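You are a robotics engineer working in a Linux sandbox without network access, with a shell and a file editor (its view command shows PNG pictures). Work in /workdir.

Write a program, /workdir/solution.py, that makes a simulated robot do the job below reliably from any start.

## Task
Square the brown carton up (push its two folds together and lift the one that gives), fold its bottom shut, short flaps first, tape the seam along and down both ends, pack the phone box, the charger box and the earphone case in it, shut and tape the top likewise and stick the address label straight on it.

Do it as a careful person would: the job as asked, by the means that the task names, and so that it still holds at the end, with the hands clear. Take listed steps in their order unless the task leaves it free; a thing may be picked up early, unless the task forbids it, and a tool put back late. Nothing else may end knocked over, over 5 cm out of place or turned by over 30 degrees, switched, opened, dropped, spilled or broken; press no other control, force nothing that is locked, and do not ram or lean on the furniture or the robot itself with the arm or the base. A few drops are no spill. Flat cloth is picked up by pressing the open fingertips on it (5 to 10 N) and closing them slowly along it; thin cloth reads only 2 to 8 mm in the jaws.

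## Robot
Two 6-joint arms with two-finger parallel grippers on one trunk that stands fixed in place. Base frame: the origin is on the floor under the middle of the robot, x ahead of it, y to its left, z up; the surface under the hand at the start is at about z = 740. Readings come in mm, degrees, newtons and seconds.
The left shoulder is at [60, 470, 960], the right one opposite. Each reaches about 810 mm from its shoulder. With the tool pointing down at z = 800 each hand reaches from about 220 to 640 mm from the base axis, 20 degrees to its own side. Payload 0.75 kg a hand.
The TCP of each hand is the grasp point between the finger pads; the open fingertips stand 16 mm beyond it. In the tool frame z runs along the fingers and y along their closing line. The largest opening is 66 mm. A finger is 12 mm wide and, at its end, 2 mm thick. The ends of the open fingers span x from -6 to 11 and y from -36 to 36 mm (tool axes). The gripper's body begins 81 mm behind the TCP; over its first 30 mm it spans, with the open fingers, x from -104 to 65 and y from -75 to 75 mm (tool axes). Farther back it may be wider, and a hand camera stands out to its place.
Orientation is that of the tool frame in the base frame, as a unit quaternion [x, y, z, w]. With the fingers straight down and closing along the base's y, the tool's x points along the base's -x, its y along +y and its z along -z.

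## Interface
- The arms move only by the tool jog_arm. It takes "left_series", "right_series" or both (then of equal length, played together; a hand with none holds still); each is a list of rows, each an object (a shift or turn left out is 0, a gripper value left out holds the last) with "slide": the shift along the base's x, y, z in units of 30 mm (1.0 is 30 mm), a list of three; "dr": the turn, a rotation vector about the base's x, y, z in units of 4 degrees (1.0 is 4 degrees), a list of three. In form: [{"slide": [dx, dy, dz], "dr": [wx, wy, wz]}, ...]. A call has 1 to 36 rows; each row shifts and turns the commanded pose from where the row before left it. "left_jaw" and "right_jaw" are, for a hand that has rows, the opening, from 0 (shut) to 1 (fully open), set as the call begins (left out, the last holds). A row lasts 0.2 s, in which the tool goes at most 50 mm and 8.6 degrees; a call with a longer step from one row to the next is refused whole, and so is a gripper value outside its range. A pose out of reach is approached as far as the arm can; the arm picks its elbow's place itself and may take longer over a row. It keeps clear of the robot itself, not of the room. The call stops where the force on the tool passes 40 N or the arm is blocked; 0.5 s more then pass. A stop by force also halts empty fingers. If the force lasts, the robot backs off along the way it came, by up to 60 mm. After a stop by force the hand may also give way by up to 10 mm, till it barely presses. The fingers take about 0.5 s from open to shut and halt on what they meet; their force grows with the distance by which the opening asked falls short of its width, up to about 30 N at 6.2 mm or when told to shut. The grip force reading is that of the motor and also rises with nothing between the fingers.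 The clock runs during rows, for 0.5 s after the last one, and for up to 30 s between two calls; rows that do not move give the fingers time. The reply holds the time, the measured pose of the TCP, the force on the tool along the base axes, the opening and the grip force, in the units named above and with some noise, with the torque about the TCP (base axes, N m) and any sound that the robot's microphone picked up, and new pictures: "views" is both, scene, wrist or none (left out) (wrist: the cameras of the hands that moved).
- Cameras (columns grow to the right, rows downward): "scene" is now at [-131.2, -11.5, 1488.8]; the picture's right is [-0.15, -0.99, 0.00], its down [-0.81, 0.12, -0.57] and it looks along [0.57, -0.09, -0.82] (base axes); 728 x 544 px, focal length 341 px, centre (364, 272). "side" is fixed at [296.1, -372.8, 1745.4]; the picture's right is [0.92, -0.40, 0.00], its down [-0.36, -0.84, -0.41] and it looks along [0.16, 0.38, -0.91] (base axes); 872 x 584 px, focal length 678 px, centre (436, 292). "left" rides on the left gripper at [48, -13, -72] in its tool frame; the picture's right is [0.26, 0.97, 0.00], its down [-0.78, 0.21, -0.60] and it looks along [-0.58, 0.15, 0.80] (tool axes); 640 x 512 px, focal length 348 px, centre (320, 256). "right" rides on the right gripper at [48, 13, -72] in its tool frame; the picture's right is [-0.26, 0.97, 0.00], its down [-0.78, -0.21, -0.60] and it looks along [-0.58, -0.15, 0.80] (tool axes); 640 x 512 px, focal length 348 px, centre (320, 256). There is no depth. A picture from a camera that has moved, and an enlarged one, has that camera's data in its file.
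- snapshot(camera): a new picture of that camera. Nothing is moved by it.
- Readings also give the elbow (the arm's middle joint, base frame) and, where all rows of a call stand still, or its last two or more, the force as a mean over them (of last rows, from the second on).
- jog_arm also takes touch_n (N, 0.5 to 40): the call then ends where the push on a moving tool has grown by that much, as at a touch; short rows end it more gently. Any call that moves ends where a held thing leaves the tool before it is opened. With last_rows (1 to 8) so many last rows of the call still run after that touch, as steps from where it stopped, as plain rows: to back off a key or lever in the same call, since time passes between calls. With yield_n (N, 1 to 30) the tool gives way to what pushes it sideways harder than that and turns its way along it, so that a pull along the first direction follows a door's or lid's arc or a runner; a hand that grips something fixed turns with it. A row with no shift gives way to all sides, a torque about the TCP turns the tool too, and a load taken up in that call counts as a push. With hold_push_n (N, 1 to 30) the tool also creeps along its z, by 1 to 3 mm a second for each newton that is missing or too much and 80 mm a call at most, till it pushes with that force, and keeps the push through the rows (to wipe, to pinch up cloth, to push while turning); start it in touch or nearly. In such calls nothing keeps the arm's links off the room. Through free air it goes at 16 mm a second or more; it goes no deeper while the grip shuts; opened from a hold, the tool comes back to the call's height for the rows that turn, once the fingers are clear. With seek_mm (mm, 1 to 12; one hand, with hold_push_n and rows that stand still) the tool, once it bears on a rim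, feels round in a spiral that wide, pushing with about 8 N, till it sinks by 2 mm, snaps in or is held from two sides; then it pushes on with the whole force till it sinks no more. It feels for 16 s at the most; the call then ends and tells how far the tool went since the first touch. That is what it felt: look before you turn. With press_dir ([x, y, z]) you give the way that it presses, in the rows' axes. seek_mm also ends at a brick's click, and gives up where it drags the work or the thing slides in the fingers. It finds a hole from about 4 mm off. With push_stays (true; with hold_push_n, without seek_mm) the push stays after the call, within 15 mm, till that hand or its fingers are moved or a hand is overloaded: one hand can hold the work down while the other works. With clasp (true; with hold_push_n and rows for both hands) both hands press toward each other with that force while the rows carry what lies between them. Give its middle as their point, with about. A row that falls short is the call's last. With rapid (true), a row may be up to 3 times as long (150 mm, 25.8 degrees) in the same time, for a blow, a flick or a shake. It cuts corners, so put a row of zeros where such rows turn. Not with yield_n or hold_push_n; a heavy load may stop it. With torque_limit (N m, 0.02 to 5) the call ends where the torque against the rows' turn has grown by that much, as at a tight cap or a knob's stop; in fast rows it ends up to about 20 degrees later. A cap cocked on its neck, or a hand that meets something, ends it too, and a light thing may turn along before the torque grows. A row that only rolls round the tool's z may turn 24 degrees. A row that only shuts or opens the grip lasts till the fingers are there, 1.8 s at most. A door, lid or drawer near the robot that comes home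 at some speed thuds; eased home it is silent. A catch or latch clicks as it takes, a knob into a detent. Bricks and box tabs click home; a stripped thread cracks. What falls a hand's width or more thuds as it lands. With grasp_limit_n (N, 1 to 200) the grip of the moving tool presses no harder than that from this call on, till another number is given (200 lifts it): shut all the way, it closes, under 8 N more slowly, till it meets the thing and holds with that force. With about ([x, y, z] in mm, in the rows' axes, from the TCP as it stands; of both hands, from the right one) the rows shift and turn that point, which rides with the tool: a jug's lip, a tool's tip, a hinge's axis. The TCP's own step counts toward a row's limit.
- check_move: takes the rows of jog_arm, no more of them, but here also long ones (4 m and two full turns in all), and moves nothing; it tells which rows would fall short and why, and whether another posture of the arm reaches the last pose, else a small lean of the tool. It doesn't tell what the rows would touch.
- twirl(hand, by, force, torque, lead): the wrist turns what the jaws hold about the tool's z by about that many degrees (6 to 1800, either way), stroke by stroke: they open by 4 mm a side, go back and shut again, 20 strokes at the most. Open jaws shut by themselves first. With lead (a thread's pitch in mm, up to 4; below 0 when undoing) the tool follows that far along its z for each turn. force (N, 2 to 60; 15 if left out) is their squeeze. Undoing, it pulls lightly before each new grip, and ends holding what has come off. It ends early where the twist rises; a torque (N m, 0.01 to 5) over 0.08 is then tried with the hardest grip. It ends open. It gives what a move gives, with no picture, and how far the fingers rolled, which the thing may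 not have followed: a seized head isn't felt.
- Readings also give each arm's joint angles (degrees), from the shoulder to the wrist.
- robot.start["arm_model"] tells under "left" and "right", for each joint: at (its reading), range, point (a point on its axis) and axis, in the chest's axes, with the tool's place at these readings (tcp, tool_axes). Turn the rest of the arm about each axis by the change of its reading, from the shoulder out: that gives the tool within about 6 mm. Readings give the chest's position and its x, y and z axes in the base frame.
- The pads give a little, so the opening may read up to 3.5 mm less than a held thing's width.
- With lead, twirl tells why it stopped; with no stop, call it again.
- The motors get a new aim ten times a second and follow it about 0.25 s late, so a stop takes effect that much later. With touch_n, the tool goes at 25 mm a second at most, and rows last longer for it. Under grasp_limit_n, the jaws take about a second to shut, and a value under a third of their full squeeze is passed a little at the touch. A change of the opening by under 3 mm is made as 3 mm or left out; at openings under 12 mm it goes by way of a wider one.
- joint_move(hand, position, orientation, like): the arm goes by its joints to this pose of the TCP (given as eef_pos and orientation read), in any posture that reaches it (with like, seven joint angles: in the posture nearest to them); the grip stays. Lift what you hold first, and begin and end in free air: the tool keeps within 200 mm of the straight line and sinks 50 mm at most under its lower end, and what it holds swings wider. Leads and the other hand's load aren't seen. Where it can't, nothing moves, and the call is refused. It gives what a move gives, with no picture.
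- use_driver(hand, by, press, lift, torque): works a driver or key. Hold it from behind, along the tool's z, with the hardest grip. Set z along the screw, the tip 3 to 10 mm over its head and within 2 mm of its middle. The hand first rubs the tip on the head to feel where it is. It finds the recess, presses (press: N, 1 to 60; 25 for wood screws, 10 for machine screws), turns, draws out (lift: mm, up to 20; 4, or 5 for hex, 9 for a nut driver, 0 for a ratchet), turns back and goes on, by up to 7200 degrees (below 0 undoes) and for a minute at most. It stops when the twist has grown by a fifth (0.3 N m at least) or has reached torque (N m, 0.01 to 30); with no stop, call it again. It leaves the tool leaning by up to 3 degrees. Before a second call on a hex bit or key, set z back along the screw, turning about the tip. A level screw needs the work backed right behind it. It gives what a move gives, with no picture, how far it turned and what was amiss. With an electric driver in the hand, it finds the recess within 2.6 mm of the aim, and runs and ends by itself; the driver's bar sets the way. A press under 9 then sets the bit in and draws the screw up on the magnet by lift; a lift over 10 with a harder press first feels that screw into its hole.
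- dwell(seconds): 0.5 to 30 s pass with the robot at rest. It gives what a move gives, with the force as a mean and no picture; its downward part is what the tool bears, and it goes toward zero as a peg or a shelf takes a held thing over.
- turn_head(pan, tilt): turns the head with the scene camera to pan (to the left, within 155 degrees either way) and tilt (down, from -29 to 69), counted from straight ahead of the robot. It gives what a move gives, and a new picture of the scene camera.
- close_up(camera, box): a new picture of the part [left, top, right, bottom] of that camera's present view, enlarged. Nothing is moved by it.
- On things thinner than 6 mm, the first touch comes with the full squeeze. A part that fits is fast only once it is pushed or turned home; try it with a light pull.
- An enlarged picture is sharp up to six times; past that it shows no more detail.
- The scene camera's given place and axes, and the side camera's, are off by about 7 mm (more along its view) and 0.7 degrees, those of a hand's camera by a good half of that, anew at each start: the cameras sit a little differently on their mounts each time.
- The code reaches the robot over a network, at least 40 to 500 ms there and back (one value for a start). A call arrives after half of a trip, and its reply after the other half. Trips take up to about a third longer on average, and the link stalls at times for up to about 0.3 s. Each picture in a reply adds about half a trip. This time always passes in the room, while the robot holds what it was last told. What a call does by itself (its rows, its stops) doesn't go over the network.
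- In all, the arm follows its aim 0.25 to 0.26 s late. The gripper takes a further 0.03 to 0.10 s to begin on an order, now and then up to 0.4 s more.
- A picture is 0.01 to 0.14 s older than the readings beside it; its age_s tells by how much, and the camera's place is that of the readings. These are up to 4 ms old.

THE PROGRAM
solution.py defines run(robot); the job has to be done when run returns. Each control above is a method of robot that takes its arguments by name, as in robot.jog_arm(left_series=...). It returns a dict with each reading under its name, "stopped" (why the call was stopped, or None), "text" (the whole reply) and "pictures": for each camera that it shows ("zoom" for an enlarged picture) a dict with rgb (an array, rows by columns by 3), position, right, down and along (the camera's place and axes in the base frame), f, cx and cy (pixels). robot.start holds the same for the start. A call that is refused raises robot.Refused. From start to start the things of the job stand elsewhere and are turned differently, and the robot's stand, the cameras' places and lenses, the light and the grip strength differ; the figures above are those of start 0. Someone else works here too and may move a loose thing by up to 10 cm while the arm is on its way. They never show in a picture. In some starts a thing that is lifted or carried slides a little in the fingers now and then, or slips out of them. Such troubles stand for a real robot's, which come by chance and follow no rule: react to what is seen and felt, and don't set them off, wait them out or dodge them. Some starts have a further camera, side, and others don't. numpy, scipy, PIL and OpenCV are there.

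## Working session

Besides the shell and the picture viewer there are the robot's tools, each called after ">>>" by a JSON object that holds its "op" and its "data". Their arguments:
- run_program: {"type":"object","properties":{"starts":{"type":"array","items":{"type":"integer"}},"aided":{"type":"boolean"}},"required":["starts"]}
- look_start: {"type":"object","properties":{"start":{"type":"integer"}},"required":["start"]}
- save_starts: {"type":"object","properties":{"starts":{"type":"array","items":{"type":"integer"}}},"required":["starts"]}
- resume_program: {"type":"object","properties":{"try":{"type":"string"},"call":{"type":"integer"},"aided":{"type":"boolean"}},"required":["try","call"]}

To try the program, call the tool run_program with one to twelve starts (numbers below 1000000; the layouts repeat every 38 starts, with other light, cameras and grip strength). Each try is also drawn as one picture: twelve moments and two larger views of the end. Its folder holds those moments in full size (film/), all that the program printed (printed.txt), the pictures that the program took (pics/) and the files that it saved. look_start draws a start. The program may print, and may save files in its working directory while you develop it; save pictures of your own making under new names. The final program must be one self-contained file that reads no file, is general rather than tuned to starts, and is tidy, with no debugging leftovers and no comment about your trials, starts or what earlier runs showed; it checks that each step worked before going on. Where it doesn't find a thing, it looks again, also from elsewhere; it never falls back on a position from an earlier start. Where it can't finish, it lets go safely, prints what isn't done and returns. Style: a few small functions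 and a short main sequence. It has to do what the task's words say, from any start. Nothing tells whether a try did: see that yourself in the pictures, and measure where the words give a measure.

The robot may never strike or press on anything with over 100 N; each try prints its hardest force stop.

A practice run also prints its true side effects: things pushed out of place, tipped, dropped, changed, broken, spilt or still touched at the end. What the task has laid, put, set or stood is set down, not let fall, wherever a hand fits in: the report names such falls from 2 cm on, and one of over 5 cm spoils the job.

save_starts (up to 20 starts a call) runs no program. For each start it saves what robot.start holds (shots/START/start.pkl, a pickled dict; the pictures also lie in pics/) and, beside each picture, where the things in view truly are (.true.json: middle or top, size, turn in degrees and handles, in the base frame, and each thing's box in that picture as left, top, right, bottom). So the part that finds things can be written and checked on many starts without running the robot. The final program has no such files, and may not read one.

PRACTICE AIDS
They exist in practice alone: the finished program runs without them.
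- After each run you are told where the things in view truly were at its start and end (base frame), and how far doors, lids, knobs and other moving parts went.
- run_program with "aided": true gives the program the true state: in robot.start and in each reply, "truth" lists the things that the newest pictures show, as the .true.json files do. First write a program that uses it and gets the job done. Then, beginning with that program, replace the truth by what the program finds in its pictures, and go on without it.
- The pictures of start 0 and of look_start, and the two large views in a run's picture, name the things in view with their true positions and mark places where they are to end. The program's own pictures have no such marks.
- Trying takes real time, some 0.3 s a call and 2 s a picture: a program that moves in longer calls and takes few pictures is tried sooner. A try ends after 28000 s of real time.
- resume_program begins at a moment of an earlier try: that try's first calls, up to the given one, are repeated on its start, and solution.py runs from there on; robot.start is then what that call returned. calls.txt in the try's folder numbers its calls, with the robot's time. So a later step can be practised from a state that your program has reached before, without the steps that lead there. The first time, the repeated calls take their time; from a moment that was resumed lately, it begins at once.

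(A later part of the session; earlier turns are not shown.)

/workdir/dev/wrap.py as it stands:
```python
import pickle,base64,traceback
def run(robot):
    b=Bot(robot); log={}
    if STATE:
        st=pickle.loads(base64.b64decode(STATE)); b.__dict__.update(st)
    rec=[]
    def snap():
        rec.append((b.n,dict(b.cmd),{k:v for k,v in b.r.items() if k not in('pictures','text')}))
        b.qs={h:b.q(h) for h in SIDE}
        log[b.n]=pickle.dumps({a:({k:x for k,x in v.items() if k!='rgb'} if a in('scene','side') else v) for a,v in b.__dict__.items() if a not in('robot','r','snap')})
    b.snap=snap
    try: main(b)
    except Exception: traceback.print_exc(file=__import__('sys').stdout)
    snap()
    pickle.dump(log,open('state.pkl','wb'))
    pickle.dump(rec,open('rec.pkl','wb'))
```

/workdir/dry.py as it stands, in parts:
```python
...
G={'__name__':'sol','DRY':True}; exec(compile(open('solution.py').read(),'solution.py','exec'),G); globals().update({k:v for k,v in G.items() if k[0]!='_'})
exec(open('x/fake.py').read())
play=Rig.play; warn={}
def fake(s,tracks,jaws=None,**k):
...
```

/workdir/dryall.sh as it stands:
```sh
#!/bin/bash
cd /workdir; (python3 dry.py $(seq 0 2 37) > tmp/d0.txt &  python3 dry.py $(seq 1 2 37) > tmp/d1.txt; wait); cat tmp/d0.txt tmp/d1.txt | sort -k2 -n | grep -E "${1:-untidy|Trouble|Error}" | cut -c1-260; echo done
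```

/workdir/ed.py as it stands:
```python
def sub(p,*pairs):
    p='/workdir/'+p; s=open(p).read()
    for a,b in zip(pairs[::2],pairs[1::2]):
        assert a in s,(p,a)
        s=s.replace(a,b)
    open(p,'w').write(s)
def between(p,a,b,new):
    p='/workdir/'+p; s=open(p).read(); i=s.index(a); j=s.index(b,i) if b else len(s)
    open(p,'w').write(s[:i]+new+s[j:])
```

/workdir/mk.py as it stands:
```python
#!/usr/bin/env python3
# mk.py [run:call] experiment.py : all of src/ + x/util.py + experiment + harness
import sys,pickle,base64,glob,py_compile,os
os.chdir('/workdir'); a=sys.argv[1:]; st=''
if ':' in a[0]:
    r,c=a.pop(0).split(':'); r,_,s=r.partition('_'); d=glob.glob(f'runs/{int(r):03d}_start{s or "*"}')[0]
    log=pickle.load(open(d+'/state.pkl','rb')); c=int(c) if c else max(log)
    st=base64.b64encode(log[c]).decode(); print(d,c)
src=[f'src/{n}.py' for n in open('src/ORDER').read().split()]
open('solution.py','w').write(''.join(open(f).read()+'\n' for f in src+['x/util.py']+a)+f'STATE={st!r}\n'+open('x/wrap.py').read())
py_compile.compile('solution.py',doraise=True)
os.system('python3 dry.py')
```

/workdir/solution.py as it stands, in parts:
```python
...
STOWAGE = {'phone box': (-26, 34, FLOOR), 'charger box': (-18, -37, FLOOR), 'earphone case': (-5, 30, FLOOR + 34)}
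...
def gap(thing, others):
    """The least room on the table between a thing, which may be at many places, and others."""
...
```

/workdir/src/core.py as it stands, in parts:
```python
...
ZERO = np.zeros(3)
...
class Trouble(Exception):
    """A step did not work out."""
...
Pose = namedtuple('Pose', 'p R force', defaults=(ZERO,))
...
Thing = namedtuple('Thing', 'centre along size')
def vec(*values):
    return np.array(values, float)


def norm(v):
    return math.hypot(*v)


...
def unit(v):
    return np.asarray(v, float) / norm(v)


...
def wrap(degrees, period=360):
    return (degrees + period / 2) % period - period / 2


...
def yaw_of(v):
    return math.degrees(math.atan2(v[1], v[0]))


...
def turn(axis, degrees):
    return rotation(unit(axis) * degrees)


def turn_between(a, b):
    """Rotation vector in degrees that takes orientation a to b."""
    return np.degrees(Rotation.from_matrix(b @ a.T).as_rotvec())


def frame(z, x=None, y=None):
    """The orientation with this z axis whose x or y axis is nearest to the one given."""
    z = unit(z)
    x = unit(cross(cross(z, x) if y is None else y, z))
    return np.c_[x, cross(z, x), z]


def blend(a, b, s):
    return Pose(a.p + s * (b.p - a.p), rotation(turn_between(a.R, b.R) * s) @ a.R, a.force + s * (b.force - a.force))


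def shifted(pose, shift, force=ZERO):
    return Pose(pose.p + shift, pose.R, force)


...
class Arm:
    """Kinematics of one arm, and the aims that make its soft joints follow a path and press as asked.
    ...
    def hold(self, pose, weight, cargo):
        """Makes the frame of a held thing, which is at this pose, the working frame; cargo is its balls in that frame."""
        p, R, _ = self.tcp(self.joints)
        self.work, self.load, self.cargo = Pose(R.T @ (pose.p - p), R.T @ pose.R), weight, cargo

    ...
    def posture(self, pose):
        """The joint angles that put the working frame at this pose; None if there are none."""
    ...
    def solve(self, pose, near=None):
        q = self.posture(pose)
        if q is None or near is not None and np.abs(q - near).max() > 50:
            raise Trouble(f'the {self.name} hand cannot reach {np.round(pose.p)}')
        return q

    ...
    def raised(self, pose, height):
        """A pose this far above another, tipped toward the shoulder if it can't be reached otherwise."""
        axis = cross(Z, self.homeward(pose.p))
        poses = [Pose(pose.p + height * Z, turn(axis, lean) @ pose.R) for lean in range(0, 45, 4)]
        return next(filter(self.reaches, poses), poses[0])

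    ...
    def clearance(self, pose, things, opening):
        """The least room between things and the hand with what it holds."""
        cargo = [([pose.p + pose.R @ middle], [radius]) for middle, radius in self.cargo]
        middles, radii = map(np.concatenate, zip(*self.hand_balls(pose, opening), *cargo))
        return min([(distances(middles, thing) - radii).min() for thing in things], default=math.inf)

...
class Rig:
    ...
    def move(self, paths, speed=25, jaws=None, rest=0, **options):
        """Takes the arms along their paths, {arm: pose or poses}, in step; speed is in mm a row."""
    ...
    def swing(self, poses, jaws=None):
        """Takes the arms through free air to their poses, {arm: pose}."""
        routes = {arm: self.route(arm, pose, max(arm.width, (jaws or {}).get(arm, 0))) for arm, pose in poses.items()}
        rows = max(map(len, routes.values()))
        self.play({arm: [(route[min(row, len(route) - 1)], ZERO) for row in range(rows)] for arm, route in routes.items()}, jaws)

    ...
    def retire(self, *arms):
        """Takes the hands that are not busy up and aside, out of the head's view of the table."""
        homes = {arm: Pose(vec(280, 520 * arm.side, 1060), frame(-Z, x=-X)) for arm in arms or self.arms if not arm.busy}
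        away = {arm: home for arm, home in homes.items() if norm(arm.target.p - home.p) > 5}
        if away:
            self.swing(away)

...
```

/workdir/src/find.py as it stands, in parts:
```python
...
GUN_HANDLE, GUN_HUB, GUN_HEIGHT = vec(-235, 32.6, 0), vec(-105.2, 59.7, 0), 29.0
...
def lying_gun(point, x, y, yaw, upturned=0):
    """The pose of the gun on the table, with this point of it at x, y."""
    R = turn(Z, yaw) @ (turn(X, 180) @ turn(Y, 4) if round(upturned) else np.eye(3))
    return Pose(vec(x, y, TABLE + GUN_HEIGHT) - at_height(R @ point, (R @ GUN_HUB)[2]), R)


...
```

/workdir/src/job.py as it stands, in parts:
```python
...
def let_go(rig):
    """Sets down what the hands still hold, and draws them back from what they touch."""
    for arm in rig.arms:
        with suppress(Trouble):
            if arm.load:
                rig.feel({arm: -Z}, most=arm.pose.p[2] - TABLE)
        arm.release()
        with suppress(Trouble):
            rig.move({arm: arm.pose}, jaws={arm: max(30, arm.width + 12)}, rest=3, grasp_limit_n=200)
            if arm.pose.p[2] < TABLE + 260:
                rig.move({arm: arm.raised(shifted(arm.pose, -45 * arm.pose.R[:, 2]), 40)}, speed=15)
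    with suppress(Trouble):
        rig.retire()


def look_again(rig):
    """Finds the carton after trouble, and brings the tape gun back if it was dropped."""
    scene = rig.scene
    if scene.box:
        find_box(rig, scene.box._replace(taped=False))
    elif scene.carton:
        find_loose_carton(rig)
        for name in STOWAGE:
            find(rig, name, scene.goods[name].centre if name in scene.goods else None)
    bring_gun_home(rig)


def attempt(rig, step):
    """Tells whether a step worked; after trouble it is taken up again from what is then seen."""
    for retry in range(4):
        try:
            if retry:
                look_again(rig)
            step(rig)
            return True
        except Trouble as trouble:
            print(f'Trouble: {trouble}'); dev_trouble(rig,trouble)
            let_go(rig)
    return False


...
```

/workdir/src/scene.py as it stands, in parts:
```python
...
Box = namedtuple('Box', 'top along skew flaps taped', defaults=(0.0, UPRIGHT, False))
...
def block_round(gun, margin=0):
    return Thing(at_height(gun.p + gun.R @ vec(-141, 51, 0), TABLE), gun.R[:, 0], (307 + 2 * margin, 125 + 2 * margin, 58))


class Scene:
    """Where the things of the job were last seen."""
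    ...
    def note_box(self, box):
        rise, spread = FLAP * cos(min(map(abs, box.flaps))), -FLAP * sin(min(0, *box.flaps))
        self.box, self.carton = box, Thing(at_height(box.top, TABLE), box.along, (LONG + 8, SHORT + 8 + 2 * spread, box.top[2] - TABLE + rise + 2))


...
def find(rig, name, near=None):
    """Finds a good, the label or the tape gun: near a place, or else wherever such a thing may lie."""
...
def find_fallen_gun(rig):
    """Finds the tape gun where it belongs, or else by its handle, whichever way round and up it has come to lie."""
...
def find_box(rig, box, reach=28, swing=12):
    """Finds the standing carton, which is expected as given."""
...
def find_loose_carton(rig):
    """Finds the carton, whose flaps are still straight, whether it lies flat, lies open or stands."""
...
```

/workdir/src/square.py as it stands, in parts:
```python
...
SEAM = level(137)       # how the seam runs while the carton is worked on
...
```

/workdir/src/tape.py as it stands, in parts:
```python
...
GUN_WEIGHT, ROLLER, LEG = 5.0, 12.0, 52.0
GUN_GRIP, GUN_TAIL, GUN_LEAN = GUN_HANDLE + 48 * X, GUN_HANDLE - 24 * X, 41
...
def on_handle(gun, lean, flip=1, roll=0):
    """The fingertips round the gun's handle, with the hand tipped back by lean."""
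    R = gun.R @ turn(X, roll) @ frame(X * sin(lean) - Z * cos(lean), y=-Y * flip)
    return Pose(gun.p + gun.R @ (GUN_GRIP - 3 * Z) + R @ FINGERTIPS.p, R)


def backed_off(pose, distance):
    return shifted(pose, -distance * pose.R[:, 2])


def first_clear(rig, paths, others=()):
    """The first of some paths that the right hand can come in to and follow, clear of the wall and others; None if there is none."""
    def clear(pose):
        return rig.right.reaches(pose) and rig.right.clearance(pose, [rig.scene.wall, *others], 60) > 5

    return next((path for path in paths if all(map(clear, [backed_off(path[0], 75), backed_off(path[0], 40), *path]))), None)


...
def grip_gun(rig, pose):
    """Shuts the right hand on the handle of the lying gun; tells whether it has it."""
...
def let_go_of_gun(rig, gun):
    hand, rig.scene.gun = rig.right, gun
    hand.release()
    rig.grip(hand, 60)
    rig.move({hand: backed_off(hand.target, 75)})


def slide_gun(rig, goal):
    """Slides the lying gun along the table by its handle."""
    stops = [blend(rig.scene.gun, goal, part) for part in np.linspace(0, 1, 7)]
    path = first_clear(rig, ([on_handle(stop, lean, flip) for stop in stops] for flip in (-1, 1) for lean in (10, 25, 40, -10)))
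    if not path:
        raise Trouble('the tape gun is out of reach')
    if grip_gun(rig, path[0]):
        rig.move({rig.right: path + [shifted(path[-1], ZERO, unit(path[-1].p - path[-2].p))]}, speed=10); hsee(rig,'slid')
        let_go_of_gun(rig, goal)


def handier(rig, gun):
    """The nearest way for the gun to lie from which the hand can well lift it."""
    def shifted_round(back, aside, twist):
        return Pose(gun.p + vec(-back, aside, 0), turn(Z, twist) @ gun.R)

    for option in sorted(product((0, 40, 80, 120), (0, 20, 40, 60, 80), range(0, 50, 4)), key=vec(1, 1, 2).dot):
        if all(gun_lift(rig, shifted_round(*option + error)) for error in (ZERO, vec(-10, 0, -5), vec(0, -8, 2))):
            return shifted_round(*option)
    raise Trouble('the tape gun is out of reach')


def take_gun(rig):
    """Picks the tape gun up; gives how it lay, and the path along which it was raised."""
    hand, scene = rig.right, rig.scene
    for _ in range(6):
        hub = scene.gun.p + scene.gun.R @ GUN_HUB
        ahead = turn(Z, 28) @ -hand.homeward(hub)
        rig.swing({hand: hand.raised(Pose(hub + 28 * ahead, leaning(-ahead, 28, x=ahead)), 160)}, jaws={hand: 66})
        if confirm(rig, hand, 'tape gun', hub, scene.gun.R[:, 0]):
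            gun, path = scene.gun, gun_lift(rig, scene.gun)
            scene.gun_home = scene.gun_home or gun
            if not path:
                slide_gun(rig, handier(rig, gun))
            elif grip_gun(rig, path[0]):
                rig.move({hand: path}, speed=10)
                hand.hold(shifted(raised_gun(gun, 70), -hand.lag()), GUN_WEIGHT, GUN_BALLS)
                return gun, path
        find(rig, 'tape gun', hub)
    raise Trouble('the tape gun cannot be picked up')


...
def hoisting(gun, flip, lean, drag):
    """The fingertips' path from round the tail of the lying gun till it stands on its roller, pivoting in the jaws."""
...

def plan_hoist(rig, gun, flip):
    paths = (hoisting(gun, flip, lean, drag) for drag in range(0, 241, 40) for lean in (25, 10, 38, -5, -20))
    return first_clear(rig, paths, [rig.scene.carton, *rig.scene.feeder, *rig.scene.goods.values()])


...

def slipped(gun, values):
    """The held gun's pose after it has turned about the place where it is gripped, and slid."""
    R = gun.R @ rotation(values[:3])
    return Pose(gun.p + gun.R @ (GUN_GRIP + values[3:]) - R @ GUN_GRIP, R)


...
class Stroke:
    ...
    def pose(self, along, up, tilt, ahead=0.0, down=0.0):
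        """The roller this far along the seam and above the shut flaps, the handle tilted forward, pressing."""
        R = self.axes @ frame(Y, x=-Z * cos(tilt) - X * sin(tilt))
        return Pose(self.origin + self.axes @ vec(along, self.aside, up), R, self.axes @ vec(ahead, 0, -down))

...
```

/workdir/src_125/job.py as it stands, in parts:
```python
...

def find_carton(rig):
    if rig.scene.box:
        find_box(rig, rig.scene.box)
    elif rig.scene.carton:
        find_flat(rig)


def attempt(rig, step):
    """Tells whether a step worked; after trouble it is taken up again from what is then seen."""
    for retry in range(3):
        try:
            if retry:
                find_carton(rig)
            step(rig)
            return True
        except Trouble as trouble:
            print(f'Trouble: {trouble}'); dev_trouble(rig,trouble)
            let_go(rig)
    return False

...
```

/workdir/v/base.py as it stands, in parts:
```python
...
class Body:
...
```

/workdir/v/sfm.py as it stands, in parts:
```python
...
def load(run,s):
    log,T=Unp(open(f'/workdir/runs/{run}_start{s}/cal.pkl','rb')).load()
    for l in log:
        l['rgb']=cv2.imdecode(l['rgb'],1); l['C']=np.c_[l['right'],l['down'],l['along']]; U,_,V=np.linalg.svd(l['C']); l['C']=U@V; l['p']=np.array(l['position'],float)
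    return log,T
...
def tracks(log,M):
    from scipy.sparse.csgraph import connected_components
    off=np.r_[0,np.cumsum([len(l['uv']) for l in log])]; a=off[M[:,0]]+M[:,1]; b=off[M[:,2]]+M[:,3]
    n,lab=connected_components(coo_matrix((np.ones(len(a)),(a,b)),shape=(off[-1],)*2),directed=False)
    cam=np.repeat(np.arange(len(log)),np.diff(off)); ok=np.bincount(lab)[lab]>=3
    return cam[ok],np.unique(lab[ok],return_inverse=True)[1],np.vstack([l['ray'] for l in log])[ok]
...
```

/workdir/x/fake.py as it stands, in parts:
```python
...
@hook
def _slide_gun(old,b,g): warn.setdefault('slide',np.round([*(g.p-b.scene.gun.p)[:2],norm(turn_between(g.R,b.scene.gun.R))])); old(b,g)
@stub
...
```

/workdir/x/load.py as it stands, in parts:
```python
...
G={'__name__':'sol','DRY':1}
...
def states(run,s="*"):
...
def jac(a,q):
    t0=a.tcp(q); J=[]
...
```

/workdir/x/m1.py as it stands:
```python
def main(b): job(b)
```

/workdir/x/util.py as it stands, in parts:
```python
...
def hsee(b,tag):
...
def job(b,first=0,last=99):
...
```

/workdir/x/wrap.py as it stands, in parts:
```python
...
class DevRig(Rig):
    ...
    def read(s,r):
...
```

```bash
cd /workdir && grep -n "RETRY\|STOP\|FAIL\|fallen\|==" runs/125_start28/log.txt | cut -c1-200 | head -20; cat > tmp/t.py <<'E'
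exec(open('v/base.py').read())
S=states(125,28)
for k in sorted(S):
    if 236<k<252: s=S[k]; print(k,s['scene'].gun and s['scene'].gun.p.round(),s['right'].load,s['right'].pose.p.round(),s['left'].pose.p.round(),s['T']['blue tape gun']['centre'],s['T']['blue tape gun']['yaw'],s['T']['blue tape gun']['tilt'])
E
python3 tmp/t.py
```

```text
1:== 0 calibrate the arms 0s
2:== 49 find the things 103s
5:== 56 square the carton up 103s
13:== 152 shut and tape its bottom 405s
35:STOP 243 stopped in row 27 (right hand): the held thing left the tool; the commanded pose is now the measured one
37:RETRY 243 stopped in row 27 (right hand): the held thing left the tool move:326 < tape_seam:1799 < seal:1841
48:RETRY 272 the tape gun is nowhere to be seen make_sure:950 < find:958 < _find:2114 < take_gun:1633 < tape_seam:1796 < seal:1841
59:RETRY 302 the tape gun is nowhere to be seen make_sure:950 < find:958 < _find:2114 < take_gun:1633 < tape_seam:1796 < seal:1841
61:FAIL 306 shut and tape its bottom
237 [ 637. -516.  769.] 0.0 [ 430. -511.  794.] [336. -62. 917.] [492.0, -484.0, 769.0] 8.0 0
238 [ 637. -516.  769.] 0.0 [ 459. -509.  753.] [336. -62. 917.] [492.0, -484.0, 769.0] 8.0 0
239 [ 637. -516.  769.] 0.0 [ 455. -508.  752.] [336. -62. 917.] [492.0, -484.0, 769.0] 8.0 0
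240 [ 637. -516.  769.] 0.0 [ 457. -509.  754.] [336. -62. 917.] [492.0, -484.0, 769.0] 8.0 0
241 None 0.0 [ 457. -508.  754.] [336. -62. 917.] [492.0, -484.0, 769.0] 8.0 0
242 None 5.0 [ 537. -529.  755.] [336. -62. 917.] [466.0, -534.0, 889.0] 48.0 69
243 None 5.0 [ 499. -289.  960.] [337. -62. 921.] [466.0, -534.0, 889.0] 48.0 69
244 None 5.0 [ 499. -289.  960.] [337. -65. 931.] [466.0, -534.0, 889.0] 48.0 69
245 None 0.0 [ 536. -343. 1128.] [ 311.  -44. 1009.] [466.0, -534.0, 889.0] 48.0 69
246 None 0.0 [ 537. -348. 1130.] [ 311.  -44. 1010.] [466.0, -534.0, 889.0] 48.0 69
247 None 0.0 [ 277. -522. 1072.] [ 279.  517. 1070.] [413.0, -274.0, 767.0] 29.0 176
248 None 0.0 [ 277. -522. 1072.] [ 279.  517. 1070.] [413.0, -274.0, 767.0] 29.0 176
249 None 0.0 [ 309. -166.  984.] [428. -54. 981.] [413.0, -274.0, 767.0] 29.0 176
250 None 0.0 [ 332. -145.  971.] [407. -77. 970.] [413.0, -274.0, 767.0] 29.0 176
251 None 0.0 [ 334. -137.  965.] [411. -73. 963.] [413.0, -274.0, 767.0] 29.0 176
```

```bash
cd /workdir && cat > x/g2.py <<'E'
def main(b):
    if 'DRY' in globals(): return
    b.scene.side=-640; b.scene.gun_home=Pose(vec(637,-516,769),turn(Z,8))
    look_again(b)
E
./mk.py 125_28:247 x/g2.py
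```

```text
dry 25 ok 247
runs/125_start28 247
```

>>> {"op": "resume_program", "data": {"try": "125_start28", "call": 247, "aided": true}}

```text
start 28: the program ran to its end; ended at 686 s after 2 calls; force stops 0; side effects: none; picture: runs/132_start28/film.png
truly, at the start (base frame, mm): brown carton middle [353.0, -135.0, 742.0], turned -77.0 degrees; phone box middle [362.0, 214.0, 757.0], turned 176.0 degrees; brown carton inside top [312.0, -144.0, 818.0], turned -77.0 degrees; charger box middle [518.0, 89.0, 757.0], turned 166.0 degrees; earphone case middle [521.0, -24.0, 752.0], turned -119.0 degrees; address label middle [617.0, 109.0, 815.0], turned -72.0 degrees; brown carton left wall middle [345.0, -100.0, 748.0], turned to 2.0 degrees (shut 90.0, open 0.0); brown carton back wall middle [386.0, -281.0, 751.0], turned to 178.0 degrees (shut 90.0, open 0.0); brown carton front top flap middle [437.0, -116.0, 742.0], turned to 0.0 degrees (shut 90.0, open 0.0); brown carton left top flap middle [426.0, -82.0, 748.0], turned to 0.0 degrees (shut 90.0, open 0.0); brown carton back top flap middle [470.0, -262.0, 751.0], turned to 0.0 degrees (shut 90.0, open 0.0); brown carton front bottom flap middle [269.0, -154.0, 742.0], turned to 0.0 degrees (shut 90.0, open 0.0); brown carton left bottom flap middle [265.0, -119.0, 748.0], turned to 0.0 degrees (shut 90.0, open 0.0); brown carton back bottom flap middle [302.0, -300.0, 751.0], turned to 0.0 degrees (shut 90.0, open 0.0); blue tape gun middle [492.0, -484.0, 769.0], turned 8.0 degrees; yellow test lead middle [325.0, 387.0, 743.0]
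truly, at the end (base frame, mm): brown carton middle [429.0, -53.0, 864.0], turned 135.0 degrees; phone box middle [362.0, 214.0, 757.0], turned 176.0 degrees; brown carton inside top [375.0, -108.0, 906.0], turned 135.0 degrees; charger box middle [501.0, 80.0, 757.0], turned -136.0 degrees; earphone case middle [564.0, -127.0, 752.0], turned -180.0 degrees; address label middle [617.0, 109.0, 815.0], turned -72.0 degrees; yellow banana plug middle [303.0, 534.0, 746.0], turned 0.0 degrees; yellow banana plug middle [347.0, 534.0, 746.0], turned 0.0 degrees; white usb plug middle [408.0, 532.0, 744.0], turned 0.0 degrees; yellow test lead middle [325.0, 387.0, 743.0]; white usb plug middle [452.0, 531.0, 744.0], turned 0.0 degrees; white test lead middle [430.0, 389.0, 742.0]; brown carton back bottom flap middle [338.0, -136.0, 935.0], turned to 53.4 degrees (shut 90.0, open 0.0); brown carton back wall middle [317.0, -157.0, 864.0], turned to 92.6 degrees (shut 90.0, open 0.0); brown carton left bottom flap middle [426.0, -156.0, 907.0], turned to 91.6 degrees (shut 90.0, open 0.0); blue tape gun middle [413.0, -274.0, 767.0], turned 29.0 degrees
truly, parts that move: brown carton left wall turns from 90 (shut) to 0 (open) degrees: 2 at the start, 2 to 135 on the way, 87.4 at the end; brown carton back wall turns from 90 (shut) to 0 (open) degrees: 178 at the start, 45 to 178 on the way, 92.6 at the end; brown carton front top flap turns from 90 (shut) to 0 (open) degrees: 0 at the start, -0.8 to 9.3 on the way, -0.5 at the end; brown carton left top flap turns from 90 (shut) to 0 (open) degrees: 0 at the start, -0.1 to 1.5 on the way, 1.5 at the end; brown carton back top flap turns from 90 (shut) to 0 (open) degrees: 0 at the start, -2.1 to 1.8 on the way, 1.4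 at the end; brown carton front bottom flap turns from 90 (shut) to 0 (open) degrees: 0 at the start, -8.2 to 90.4 on the way, 53.2 at the end; brown carton left bottom flap turns from 90 (shut) to 0 (open) degrees: 0 at the start, 0 to 150.9 on the way, 91.6 at the end; brown carton back bottom flap turns from 90 (shut) to 0 (open) degrees: 0 at the start, -19.5 to 90.5 on the way, 53.4 at the end
248 box [372 -106] 135 -3 [87 54 94 53] 49 e [1 1] 0 th 87 [-8 0 3 0]
249 fallen [323 -305 760] 30 -1 [323 -304 761] 29 176
FAIL 249 Trouble('the tape gun has fallen out of reach') hoist_gun:1859 < bring_gun_home:1879 < look_again:2217
  249 end l [279 517 1070] lag [1 3 -10] [5 0 3] 66 r [277 -522 1072] lag [3 2 -12] [6 -1 2] 30
```

```bash
cd /workdir && cat > tmp/t.py <<'E'
exec(open('v/base.py').read())
S=states(132,28); s=S[max(S)]; b=Body(); b.scene=s['scene']; b.right=s['right']; a=b.right; sc=b.scene
for flip in(1,-1):
    print(flip,bool(plan_hoist(b,sc.gun,flip)),bool(plan_hoist(b,sc.gun_home,flip)))
for g,flip in((sc.gun,1),(sc.gun,-1),(sc.gun_home,1),(sc.gun_home,-1)):
  for drag,lean in((0,25),(80,10),(160,10),(80,-20)):
    P=hoisting(g,flip,lean,drag); print(flip,drag,lean,[(a.posture(p)[2:].round().astype(int).tolist() if a.posture(p) is not None else None,round(a.clearance(p,[sc.carton,sc.wall,*sc.goods.values()],60))) for p in P[::4]])
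E
python3 tmp/t.py; ls tmp/*hoist* x/*hoist* tmp/h*.py 2>/dev/null
```

```text
1 True True
-1 False False
1 0 25 [([152, -172, 11, 175], 62), ([128, -1, 40, 3], 40), ([82, 0, 76, 2], 18), (None, 64)]
1 80 10 [([142, -2, 14, 5], 27), ([137, 0, 51, 4], 75), ([99, 0, 75, 2], 25), ([42, 0, 100, 1], 37)]
1 160 10 [([142, -2, 14, 5], 27), ([150, -1, 55, 5], 138), ([115, 0, 73, 3], 94), ([76, 0, 86, 2], 31)]
1 80 -20 [([120, 1, 54, 1], -15), ([124, 1, 70, 2], 27), ([92, 0, 85, 2], 26), ([42, 0, 100, 1], 37)]
-1 0 25 [([152, -172, 11, -5], 84), ([128, -1, 40, -177], 34), (None, 18), (None, 64)]
-1 80 10 [([142, -2, 14, -175], 60), ([137, 0, 51, -176], 85), (None, 25), (None, 37)]
-1 160 10 [([142, -2, 14, -175], 60), ([150, -1, 55, -175], 160), (None, 94), (None, 31)]
-1 80 -20 [(None, 20), (None, 56), (None, 26), (None, 37)]
1 0 25 [([144, 116, 11, -137], 53), ([121, 7, 42, -21], 62), ([73, 1, 79, -12], 81), (None, 103)]
1 80 10 [([135, 10, 18, -29], 56), ([130, 3, 51, -22], 53), ([91, 1, 77, -14], 70), (None, 92)]
1 160 10 [([135, 10, 18, -29], 56), ([143, 4, 53, -30], 42), ([109, 1, 74, -17], 59), ([66, 0, 90, -11], 81)]
1 80 -20 [([112, -6, 57, -10], 62), ([117, -4, 71, -14], 57), ([84, -1, 87, -12], 72), (None, 92)]
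-1 0 25 [([144, 116, 11, 43], 53), ([121, 7, 42, 159], 62), ([73, 1, 79, 168], 81), (None, 103)]
-1 80 10 [([135, 10, 18, 151], 56), ([130, 3, 51, 158], 53), ([91, 1, 77, 166], 70), (None, 92)]
-1 160 10 [([135, 10, 18, 151], 56), ([143, 4, 53, 150], 42), ([109, 1, 74, 163], 59), ([66, 0, 90, 169], 81)]
-1 80 -20 [([112, -6, 57, 170], 62), ([117, -4, 71, 166], 57), ([84, -1, 87, 168], 72), (None, 92)]
```

```bash
cd /workdir && cat > tmp/e.py <<'E'
from ed import *
between('src/tape.py','def plan_hoist(rig, gun, flip):','def slipped(gun, values):','''def plan_hoist(rig, guns, flip):
    """The first of some ways to lie from which the gun can be hoisted, and the path; None if there is none."""
    for gun in guns:
        paths = (hoisting(gun, flip, lean, drag) for drag in range(0, 241, 40) for lean in (25, 10, 38, -5, -20, -35))
        if path := first_clear(rig, paths, [rig.scene.carton, *rig.scene.feeder, *rig.scene.goods.values()]):
            return gun, path
    return None


def hoist_gun(rig, home):
    """Lets the gun hang from its tail, and lays it down again near its home, the right side up; tells whether there was a way."""
    hand, gun, handle = rig.right, rig.scene.gun, home.p + home.R @ GUN_HANDLE
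    goals = [lying_gun(GUN_HANDLE, handle[0] - back, handle[1] + 30, yaw_of(home.R[:, 0]) + twist) for back in (0, 60) for twist in (0, 20, 40)]
    plans = ((plan_hoist(rig, [gun], flip), plan_hoist(rig, goals, flip * round(gun.R[2, 2]))) for flip in (1, -1))
    for (_, up), (goal, down) in islice(filter(all, plans), 1):
        if grip_gun(rig, up[0]):
            hand.hold(hand.pose, GUN_WEIGHT, [(190 * Z, 60)])
            rig.move({hand: up + [shifted(up[-1], 25 * Z)]}, speed=12); hsee(rig,'up')
            rig.swing({hand: shifted(down[-1], 25 * Z)}); hsee(rig,'over')
            rig.move({hand: down[::-1]}, speed=12, rest=2); hsee(rig,'down')
            let_go_of_gun(rig, goal)
        return True
    return False


def bring_gun_home(rig):
    """Sees to it that the gun, if it was taken, lies as it did."""
    for _ in range(8):
        home = rig.scene.gun_home
        if not home:
            return
        gun = find_fallen_gun(rig)
        turned = norm(turn_between(gun.R, home.R))
        if norm(gun.p + gun.R @ GUN_HUB - home.p - home.R @ GUN_HUB) < 20 and turned < 10:
            rig.scene.gun_home = None
        elif not (turned < 60 and slide_gun(rig, [home]) or hoist_gun(rig, home) or slide_gun(rig, roomier(gun, home))):
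            break
    raise Trouble('the tape gun cannot be laid back')


''')
between('src/tape.py','def slide_gun(rig, goal):','def handier(','''def slide_gun(rig, goals):
    """Slides the lying gun along the table by its handle, to the first of some goals that it can; tells whether there was one."""
    def handle(gun):
        return Pose(gun.p + gun.R @ GUN_GRIP, turn(Z, yaw_of(gun.R[:, 0])))

    for goal in goals:
        stops = [blend(handle(rig.scene.gun), handle(goal), part) for part in np.linspace(0, 1, 7)]
        stops = [Pose(p - R @ GUN_GRIP, R) for p, R, _ in stops]
        paths = ([on_handle(stop, lean, flip) for stop in stops] for flip in (-1, 1) for lean in (10, 25, 40, -10, -25))
        if path := first_clear(rig, paths, [rig.scene.carton]):
            if grip_gun(rig, path[0]):
                rig.move({rig.right: path + [shifted(path[-1], ZERO, unit(path[-1].p - path[-2].p))]}, speed=10); hsee(rig,'slid')
                let_go_of_gun(rig, goal)
            return True
    return False


def roomier(gun, home):
    """Ways for a gun that has fallen awkwardly to lie nearer to its home and more as it did, the nearest first."""
    here, there = (pose.p + pose.R @ GUN_GRIP for pose in (gun, home))
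    twist = wrap(yaw_of(home.R[:, 0]) - yaw_of(gun.R[:, 0]))
    return [lying_gun(GUN_GRIP, *(here + (there + 70 * Y - here) * part)[:2], yaw_of(gun.R[:, 0]) + twist * turned, gun.R[2, 2] < 0)
            for turned, part in product((1, 0.6, 0.3, 0), (1, 0.5))]


''')
sub('src/tape.py','''                slide_gun(rig, handier(rig, gun))
''','''                slide_gun(rig, handier(rig, gun))
''','''    """The nearest way for the gun to lie from which the hand can well lift it."""''','''    """The ways for the gun to lie from which the hand can well lift it, the nearest first."""''',
'''            return shifted_round(*option)
    raise Trouble('the tape gun is out of reach')
''','''            yield shifted_round(*option)
''')
sub('x/fake.py',"def _slide_gun(old,b,g): warn.setdefault('slide',np.round([*(g.p-b.scene.gun.p)[:2],norm(turn_between(g.R,b.scene.gun.R))])); old(b,g)","def _slide_gun(old,b,gs): g=b.scene.gun; r=old(b,gs); warn.setdefault('slide',np.round([*(b.scene.gun.p-g.p)[:2],norm(turn_between(g.R,b.scene.gun.R))])); return r")
E
PYTHONPATH=. python3 tmp/e.py; cat > tmp/fall.py <<'E'
exec(open('v/base.py').read())
import collections
guns=pickle.load(open('tmp/guns.pkl','rb')); rng=np.random.default_rng(int(sys.argv[1])); C=collections.Counter()
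class B(Rig):
    def __init__(s):
        s.left,s.right=s.arms=Arm('left'),Arm('right'); s.scene=Scene()
        for a in s.arms: a.joints=a.goal=a.solve(Pose(vec(280,520*a.side,1060),frame(-Z,x=-X))); a.width=21
    def play(s,tracks,jaws=None,**k):
        for a,t in tracks.items(): a.joints=a.goal=t[-1][0]
G['hsee']=lambda b,t:acts.append(t); G['find_fallen_gun']=lambda b:(b.retire(),b.scene.gun)[1]; B.show=lambda *a:0
for i in range(int(sys.argv[2])):
    n=rng.integers(38); g=guns[n]; R=turn(Z,g['yaw']); b=B(); sc=b.scene; sc.side=g['side']; sc.gun_home=Pose(vec(*g['centre'])+R@vec(141.5,-50.5,0),R)
    sc.note_box(Box(vec(372,-106,912),SEAM,0,(90,54,90,54)))
    while 1:
        f=lying_gun(GUN_HUB,rng.uniform(380,620),rng.uniform(-540,-220),rng.normal(20,70),rng.integers(2)); t=block_round(f,-12)
        if gap(t,[sc.carton,sc.wall])>0 and (f.p+f.R@GUN_HANDLE)[0]>260: break
    sc.gun=f; acts=[]; t0=time.time()
    try: bring_gun_home(b); r='ok'
    except Trouble as e: r=str(e)
    acts=[a for a in acts if a in('slid','up')]; C[r[:20],' '.join(acts[:4])]+=1
    if r!='ok': print(n,(f.p+f.R@GUN_GRIP)[:2].round(),round(yaw_of(f.R[:,0])),round(f.R[2,2]),r,acts,round(time.time()-t0))
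print(C)
E
(python3 tmp/fall.py 0 40 & python3 tmp/fall.py 1 40; wait)
```

```text
Traceback (most recent call last):
  File "/workdir/tmp/fall.py", line 18, in <module>
    try: bring_gun_home(b); r='ok'
         ~~~~~~~~~~~~~~^^^
  File "<string>", line 1896, in bring_gun_home
  File "<string>", line 1800, in roomier
  File "<string>", line 903, in lying_gun
TypeError: type numpy.bool doesn't define __round__ method
Traceback (most recent call last):
  File "/workdir/tmp/fall.py", line 18, in <module>
    try: bring_gun_home(b); r='ok'
         ~~~~~~~~~~~~~~^^^
  File "<string>", line 1896, in bring_gun_home
  File "<string>", line 1800, in roomier
  File "<string>", line 903, in lying_gun
TypeError: type numpy.bool doesn't define __round__ method
```

```bash
cd /workdir && PYTHONPATH=. python3 -c "
from ed import *
sub('src/find.py','if round(upturned) else','if upturned > 0.5 else')"; (python3 tmp/fall.py 0 40 & python3 tmp/fall.py 1 40; wait)
```

```text
14 [ 332. -241.] -31 -1 the tape gun cannot be laid back [] 0
24 [ 652. -518.] 95 1 the tape gun cannot be laid back [] 0
Counter({('ok', 'up slid'): 21, ('ok', 'slid'): 14, ('ok', 'slid up slid'): 3, ('the tape gun cannot ', ''): 2})
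Counter({('ok', 'up slid'): 23, ('ok', 'slid'): 8, ('ok', 'slid up slid'): 6, ('ok', 'slid slid'): 3})
```

```bash
cd /workdir && ./mk.py 125_28:247 x/g2.py
```

```text
dry 25 ok 247
runs/125_start28 247
```

>>> {"op": "resume_program", "data": {"try": "125_start28", "call": 247, "aided": true}}

```text
start 28: the program ran to its end; ended at 775 s after 34 calls; force stops 0; side effects: none; picture: runs/133_start28/film.png
truly, at the start (base frame, mm): brown carton middle [353.0, -135.0, 742.0], turned -77.0 degrees; phone box middle [362.0, 214.0, 757.0], turned 176.0 degrees; brown carton inside top [312.0, -144.0, 818.0], turned -77.0 degrees; charger box middle [518.0, 89.0, 757.0], turned 166.0 degrees; earphone case middle [521.0, -24.0, 752.0], turned -119.0 degrees; address label middle [617.0, 109.0, 815.0], turned -72.0 degrees; brown carton left wall middle [345.0, -100.0, 748.0], turned to 2.0 degrees (shut 90.0, open 0.0); brown carton back wall middle [386.0, -281.0, 751.0], turned to 178.0 degrees (shut 90.0, open 0.0); brown carton front top flap middle [437.0, -116.0, 742.0], turned to 0.0 degrees (shut 90.0, open 0.0); brown carton left top flap middle [426.0, -82.0, 748.0], turned to 0.0 degrees (shut 90.0, open 0.0); brown carton back top flap middle [470.0, -262.0, 751.0], turned to 0.0 degrees (shut 90.0, open 0.0); brown carton front bottom flap middle [269.0, -154.0, 742.0], turned to 0.0 degrees (shut 90.0, open 0.0); brown carton left bottom flap middle [265.0, -119.0, 748.0], turned to 0.0 degrees (shut 90.0, open 0.0); brown carton back bottom flap middle [302.0, -300.0, 751.0], turned to 0.0 degrees (shut 90.0, open 0.0); blue tape gun middle [492.0, -484.0, 769.0], turned 8.0 degrees; yellow test lead middle [325.0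, 387.0, 743.0]
truly, at the end (base frame, mm): brown carton middle [417.0, -44.0, 864.0], turned 132.0 degrees; phone box middle [362.0, 214.0, 757.0], turned 176.0 degrees; brown carton inside top [360.0, -95.0, 906.0], turned 132.0 degrees; charger box middle [501.0, 80.0, 757.0], turned -136.0 degrees; earphone case middle [567.0, -127.0, 752.0], turned -178.0 degrees; address label middle [617.0, 109.0, 815.0], turned -72.0 degrees; yellow banana plug middle [303.0, 534.0, 746.0], turned 0.0 degrees; yellow banana plug middle [347.0, 534.0, 746.0], turned 0.0 degrees; white usb plug middle [408.0, 532.0, 744.0], turned 0.0 degrees; yellow test lead middle [325.0, 387.0, 743.0]; white usb plug middle [452.0, 531.0, 744.0], turned 0.0 degrees; blue tape gun middle [486.0, -484.0, 769.0], turned 9.0 degrees; white test lead middle [430.0, 389.0, 742.0]; brown carton back bottom flap middle [322.0, -121.0, 935.0], turned to 53.3 degrees (shut 90.0, open 0.0); brown carton left bottom flap middle [409.0, -146.0, 907.0], turned to 91.6 degrees (shut 90.0, open 0.0); brown carton left wall middle [433.0, -176.0, 864.0], turned to 87.4 degrees (shut 90.0, open 0.0)
truly, parts that move: brown carton left wall turns from 90 (shut) to 0 (open) degrees: 2 at the start, 2 to 87.4 on the way, 87.4 at the end; brown carton back wall turns from 90 (shut) to 0 (open) degrees: 178 at the start, 92.6 to 178 on the way, 92.6 at the end; brown carton front top flap turns from 90 (shut) to 0 (open) degrees: 0 at the start, -0.5 to 0 on the way, -0.4 at the end; brown carton left top flap turns from 90 (shut) to 0 (open) degrees: 0 at the start, 0 to 1.5 on the way, 1.5 at the end; brown carton back top flap turns from 90 (shut) to 0 (open) degrees: 0 at the start, 0 to 1.4 on the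 way, 1.4 at the end; brown carton front bottom flap turns from 90 (shut) to 0 (open) degrees: 0 at the start, 0 to 53.2 on the way, 53.1 at the end; brown carton left bottom flap turns from 90 (shut) to 0 (open) degrees: 0 at the start, 0 to 91.6 on the way, 91.6 at the end; brown carton back bottom flap turns from 90 (shut) to 0 (open) degrees: 0 at the start, 0 to 53.4 on the way, 53.3 at the end
248 box [372 -106] 135 -3 [88 54 94 53] 49 e [1 1] 0 th 87 [-8 0 3 0]
249 fallen [324 -305 760] 30 -1 [323 -304 761] 29 176
  259 gripped r [307 -314 749] lag [-2 -2 -1] [-5 -3 2] 22
  261 up [513 -207 913] 36 104 [486 -206 1004] hand [482 -212 1019] [-3 -5 -3] [-15 -8 -11] 22
  263 over [538 -387 911] -157 98 [559 -397 1003] hand [564 -399 1020] [-6 -4 -4] [-3 -1 -4] 22
  265 down [485 -426 772] 28 2 [411 -485 775] hand [390 -498 752] [-6 4 -3] [-4 0 2] 22
269 fallen [408 -487 769] 28 1 [410 -487 769] 28 0
  276 gripped r [454 -463 749] lag [-1 0 1] [-8 1 2] 22
  277 slid [486 -483 769] 9 0 [397 -515 769] hand [447 -509 750] [3 0 1] [6 0 -7] 22
281 fallen [395 -515 769] 9 1 [397 -515 769] 9 0
```

```bash
cd /workdir; cat > tmp/e.py <<'E'
from ed import *
sub('src/tape.py','''    for gun in guns:
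        paths = (hoisting(gun, flip, lean, drag) for drag in range(0, 241, 40) for lean in (25, 10, 38, -5, -20, -35))
        if path := first_clear(rig, paths, [rig.scene.carton, *rig.scene.feeder, *rig.scene.goods.values()]):
''','''    others = [rig.scene.carton, *rig.scene.feeder, *rig.scene.goods.values()]
    for gun in guns:
        paths = (hoisting(gun, flip, lean, drag) for drag in range(0, 241, 40) for lean in (25, 10, 38, -5, -20, -35))
        if path := first_clear(rig, (path for path in paths if gap(Thing(path[-1].p, X, (140, 140)), others) > 0), others):
''')
between('src/job.py','def look_again(rig):','def attempt(','''def find_carton(rig):
    scene = rig.scene
    if scene.box:
        find_box(rig, scene.box._replace(taped=False))
    elif scene.carton:
        find_loose_carton(rig)
        for name in STOWAGE:
            find(rig, name, scene.goods[name].centre if name in scene.goods else None)


def look_again(rig):
    """Finds the carton after trouble, and brings the tape gun back if it was dropped."""
    find_carton(rig)
    if rig.scene.gun_home:
        bring_gun_home(rig)
        find_carton(rig)


''')
sub('src/job.py','''                rig.move({arm: arm.raised(shifted(arm.pose, -45 * arm.pose.R[:, 2]), 40)}, speed=15)''','''                rig.move({arm: [arm.raised(backed_off(arm.pose, 30), 20), arm.raised(backed_off(arm.pose, 60), 70)]}, speed=15)''')
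E
PYTHONPATH=. python3 tmp/e.py; (python3 tmp/fall.py 0 40 & python3 tmp/fall.py 1 40; wait); ./mk.py x/m1.py; GUN=1 ./dryall.sh "untidy|Trouble|Error|WALL"
```

```text
14 [ 332. -241.] -31 -1 the tape gun cannot be laid back [] 0
24 [ 652. -518.] 95 1 the tape gun cannot be laid back [] 0
Counter({('ok', 'up slid'): 21, ('ok', 'slid'): 14, ('ok', 'slid up slid'): 3, ('the tape gun cannot ', ''): 2})
Counter({('ok', 'up slid'): 22, ('ok', 'slid'): 8, ('ok', 'slid up slid'): 6, ('ok', 'slid slid'): 4})
dry 25 ok 394 (r spread_long_flaps 101/36/163) (l views_of 41/95/15)
dry 36 ok 393 (WALL retire 3) (r spread_long_flaps 101/36/163) (l views_of 41/95/15)
done
```

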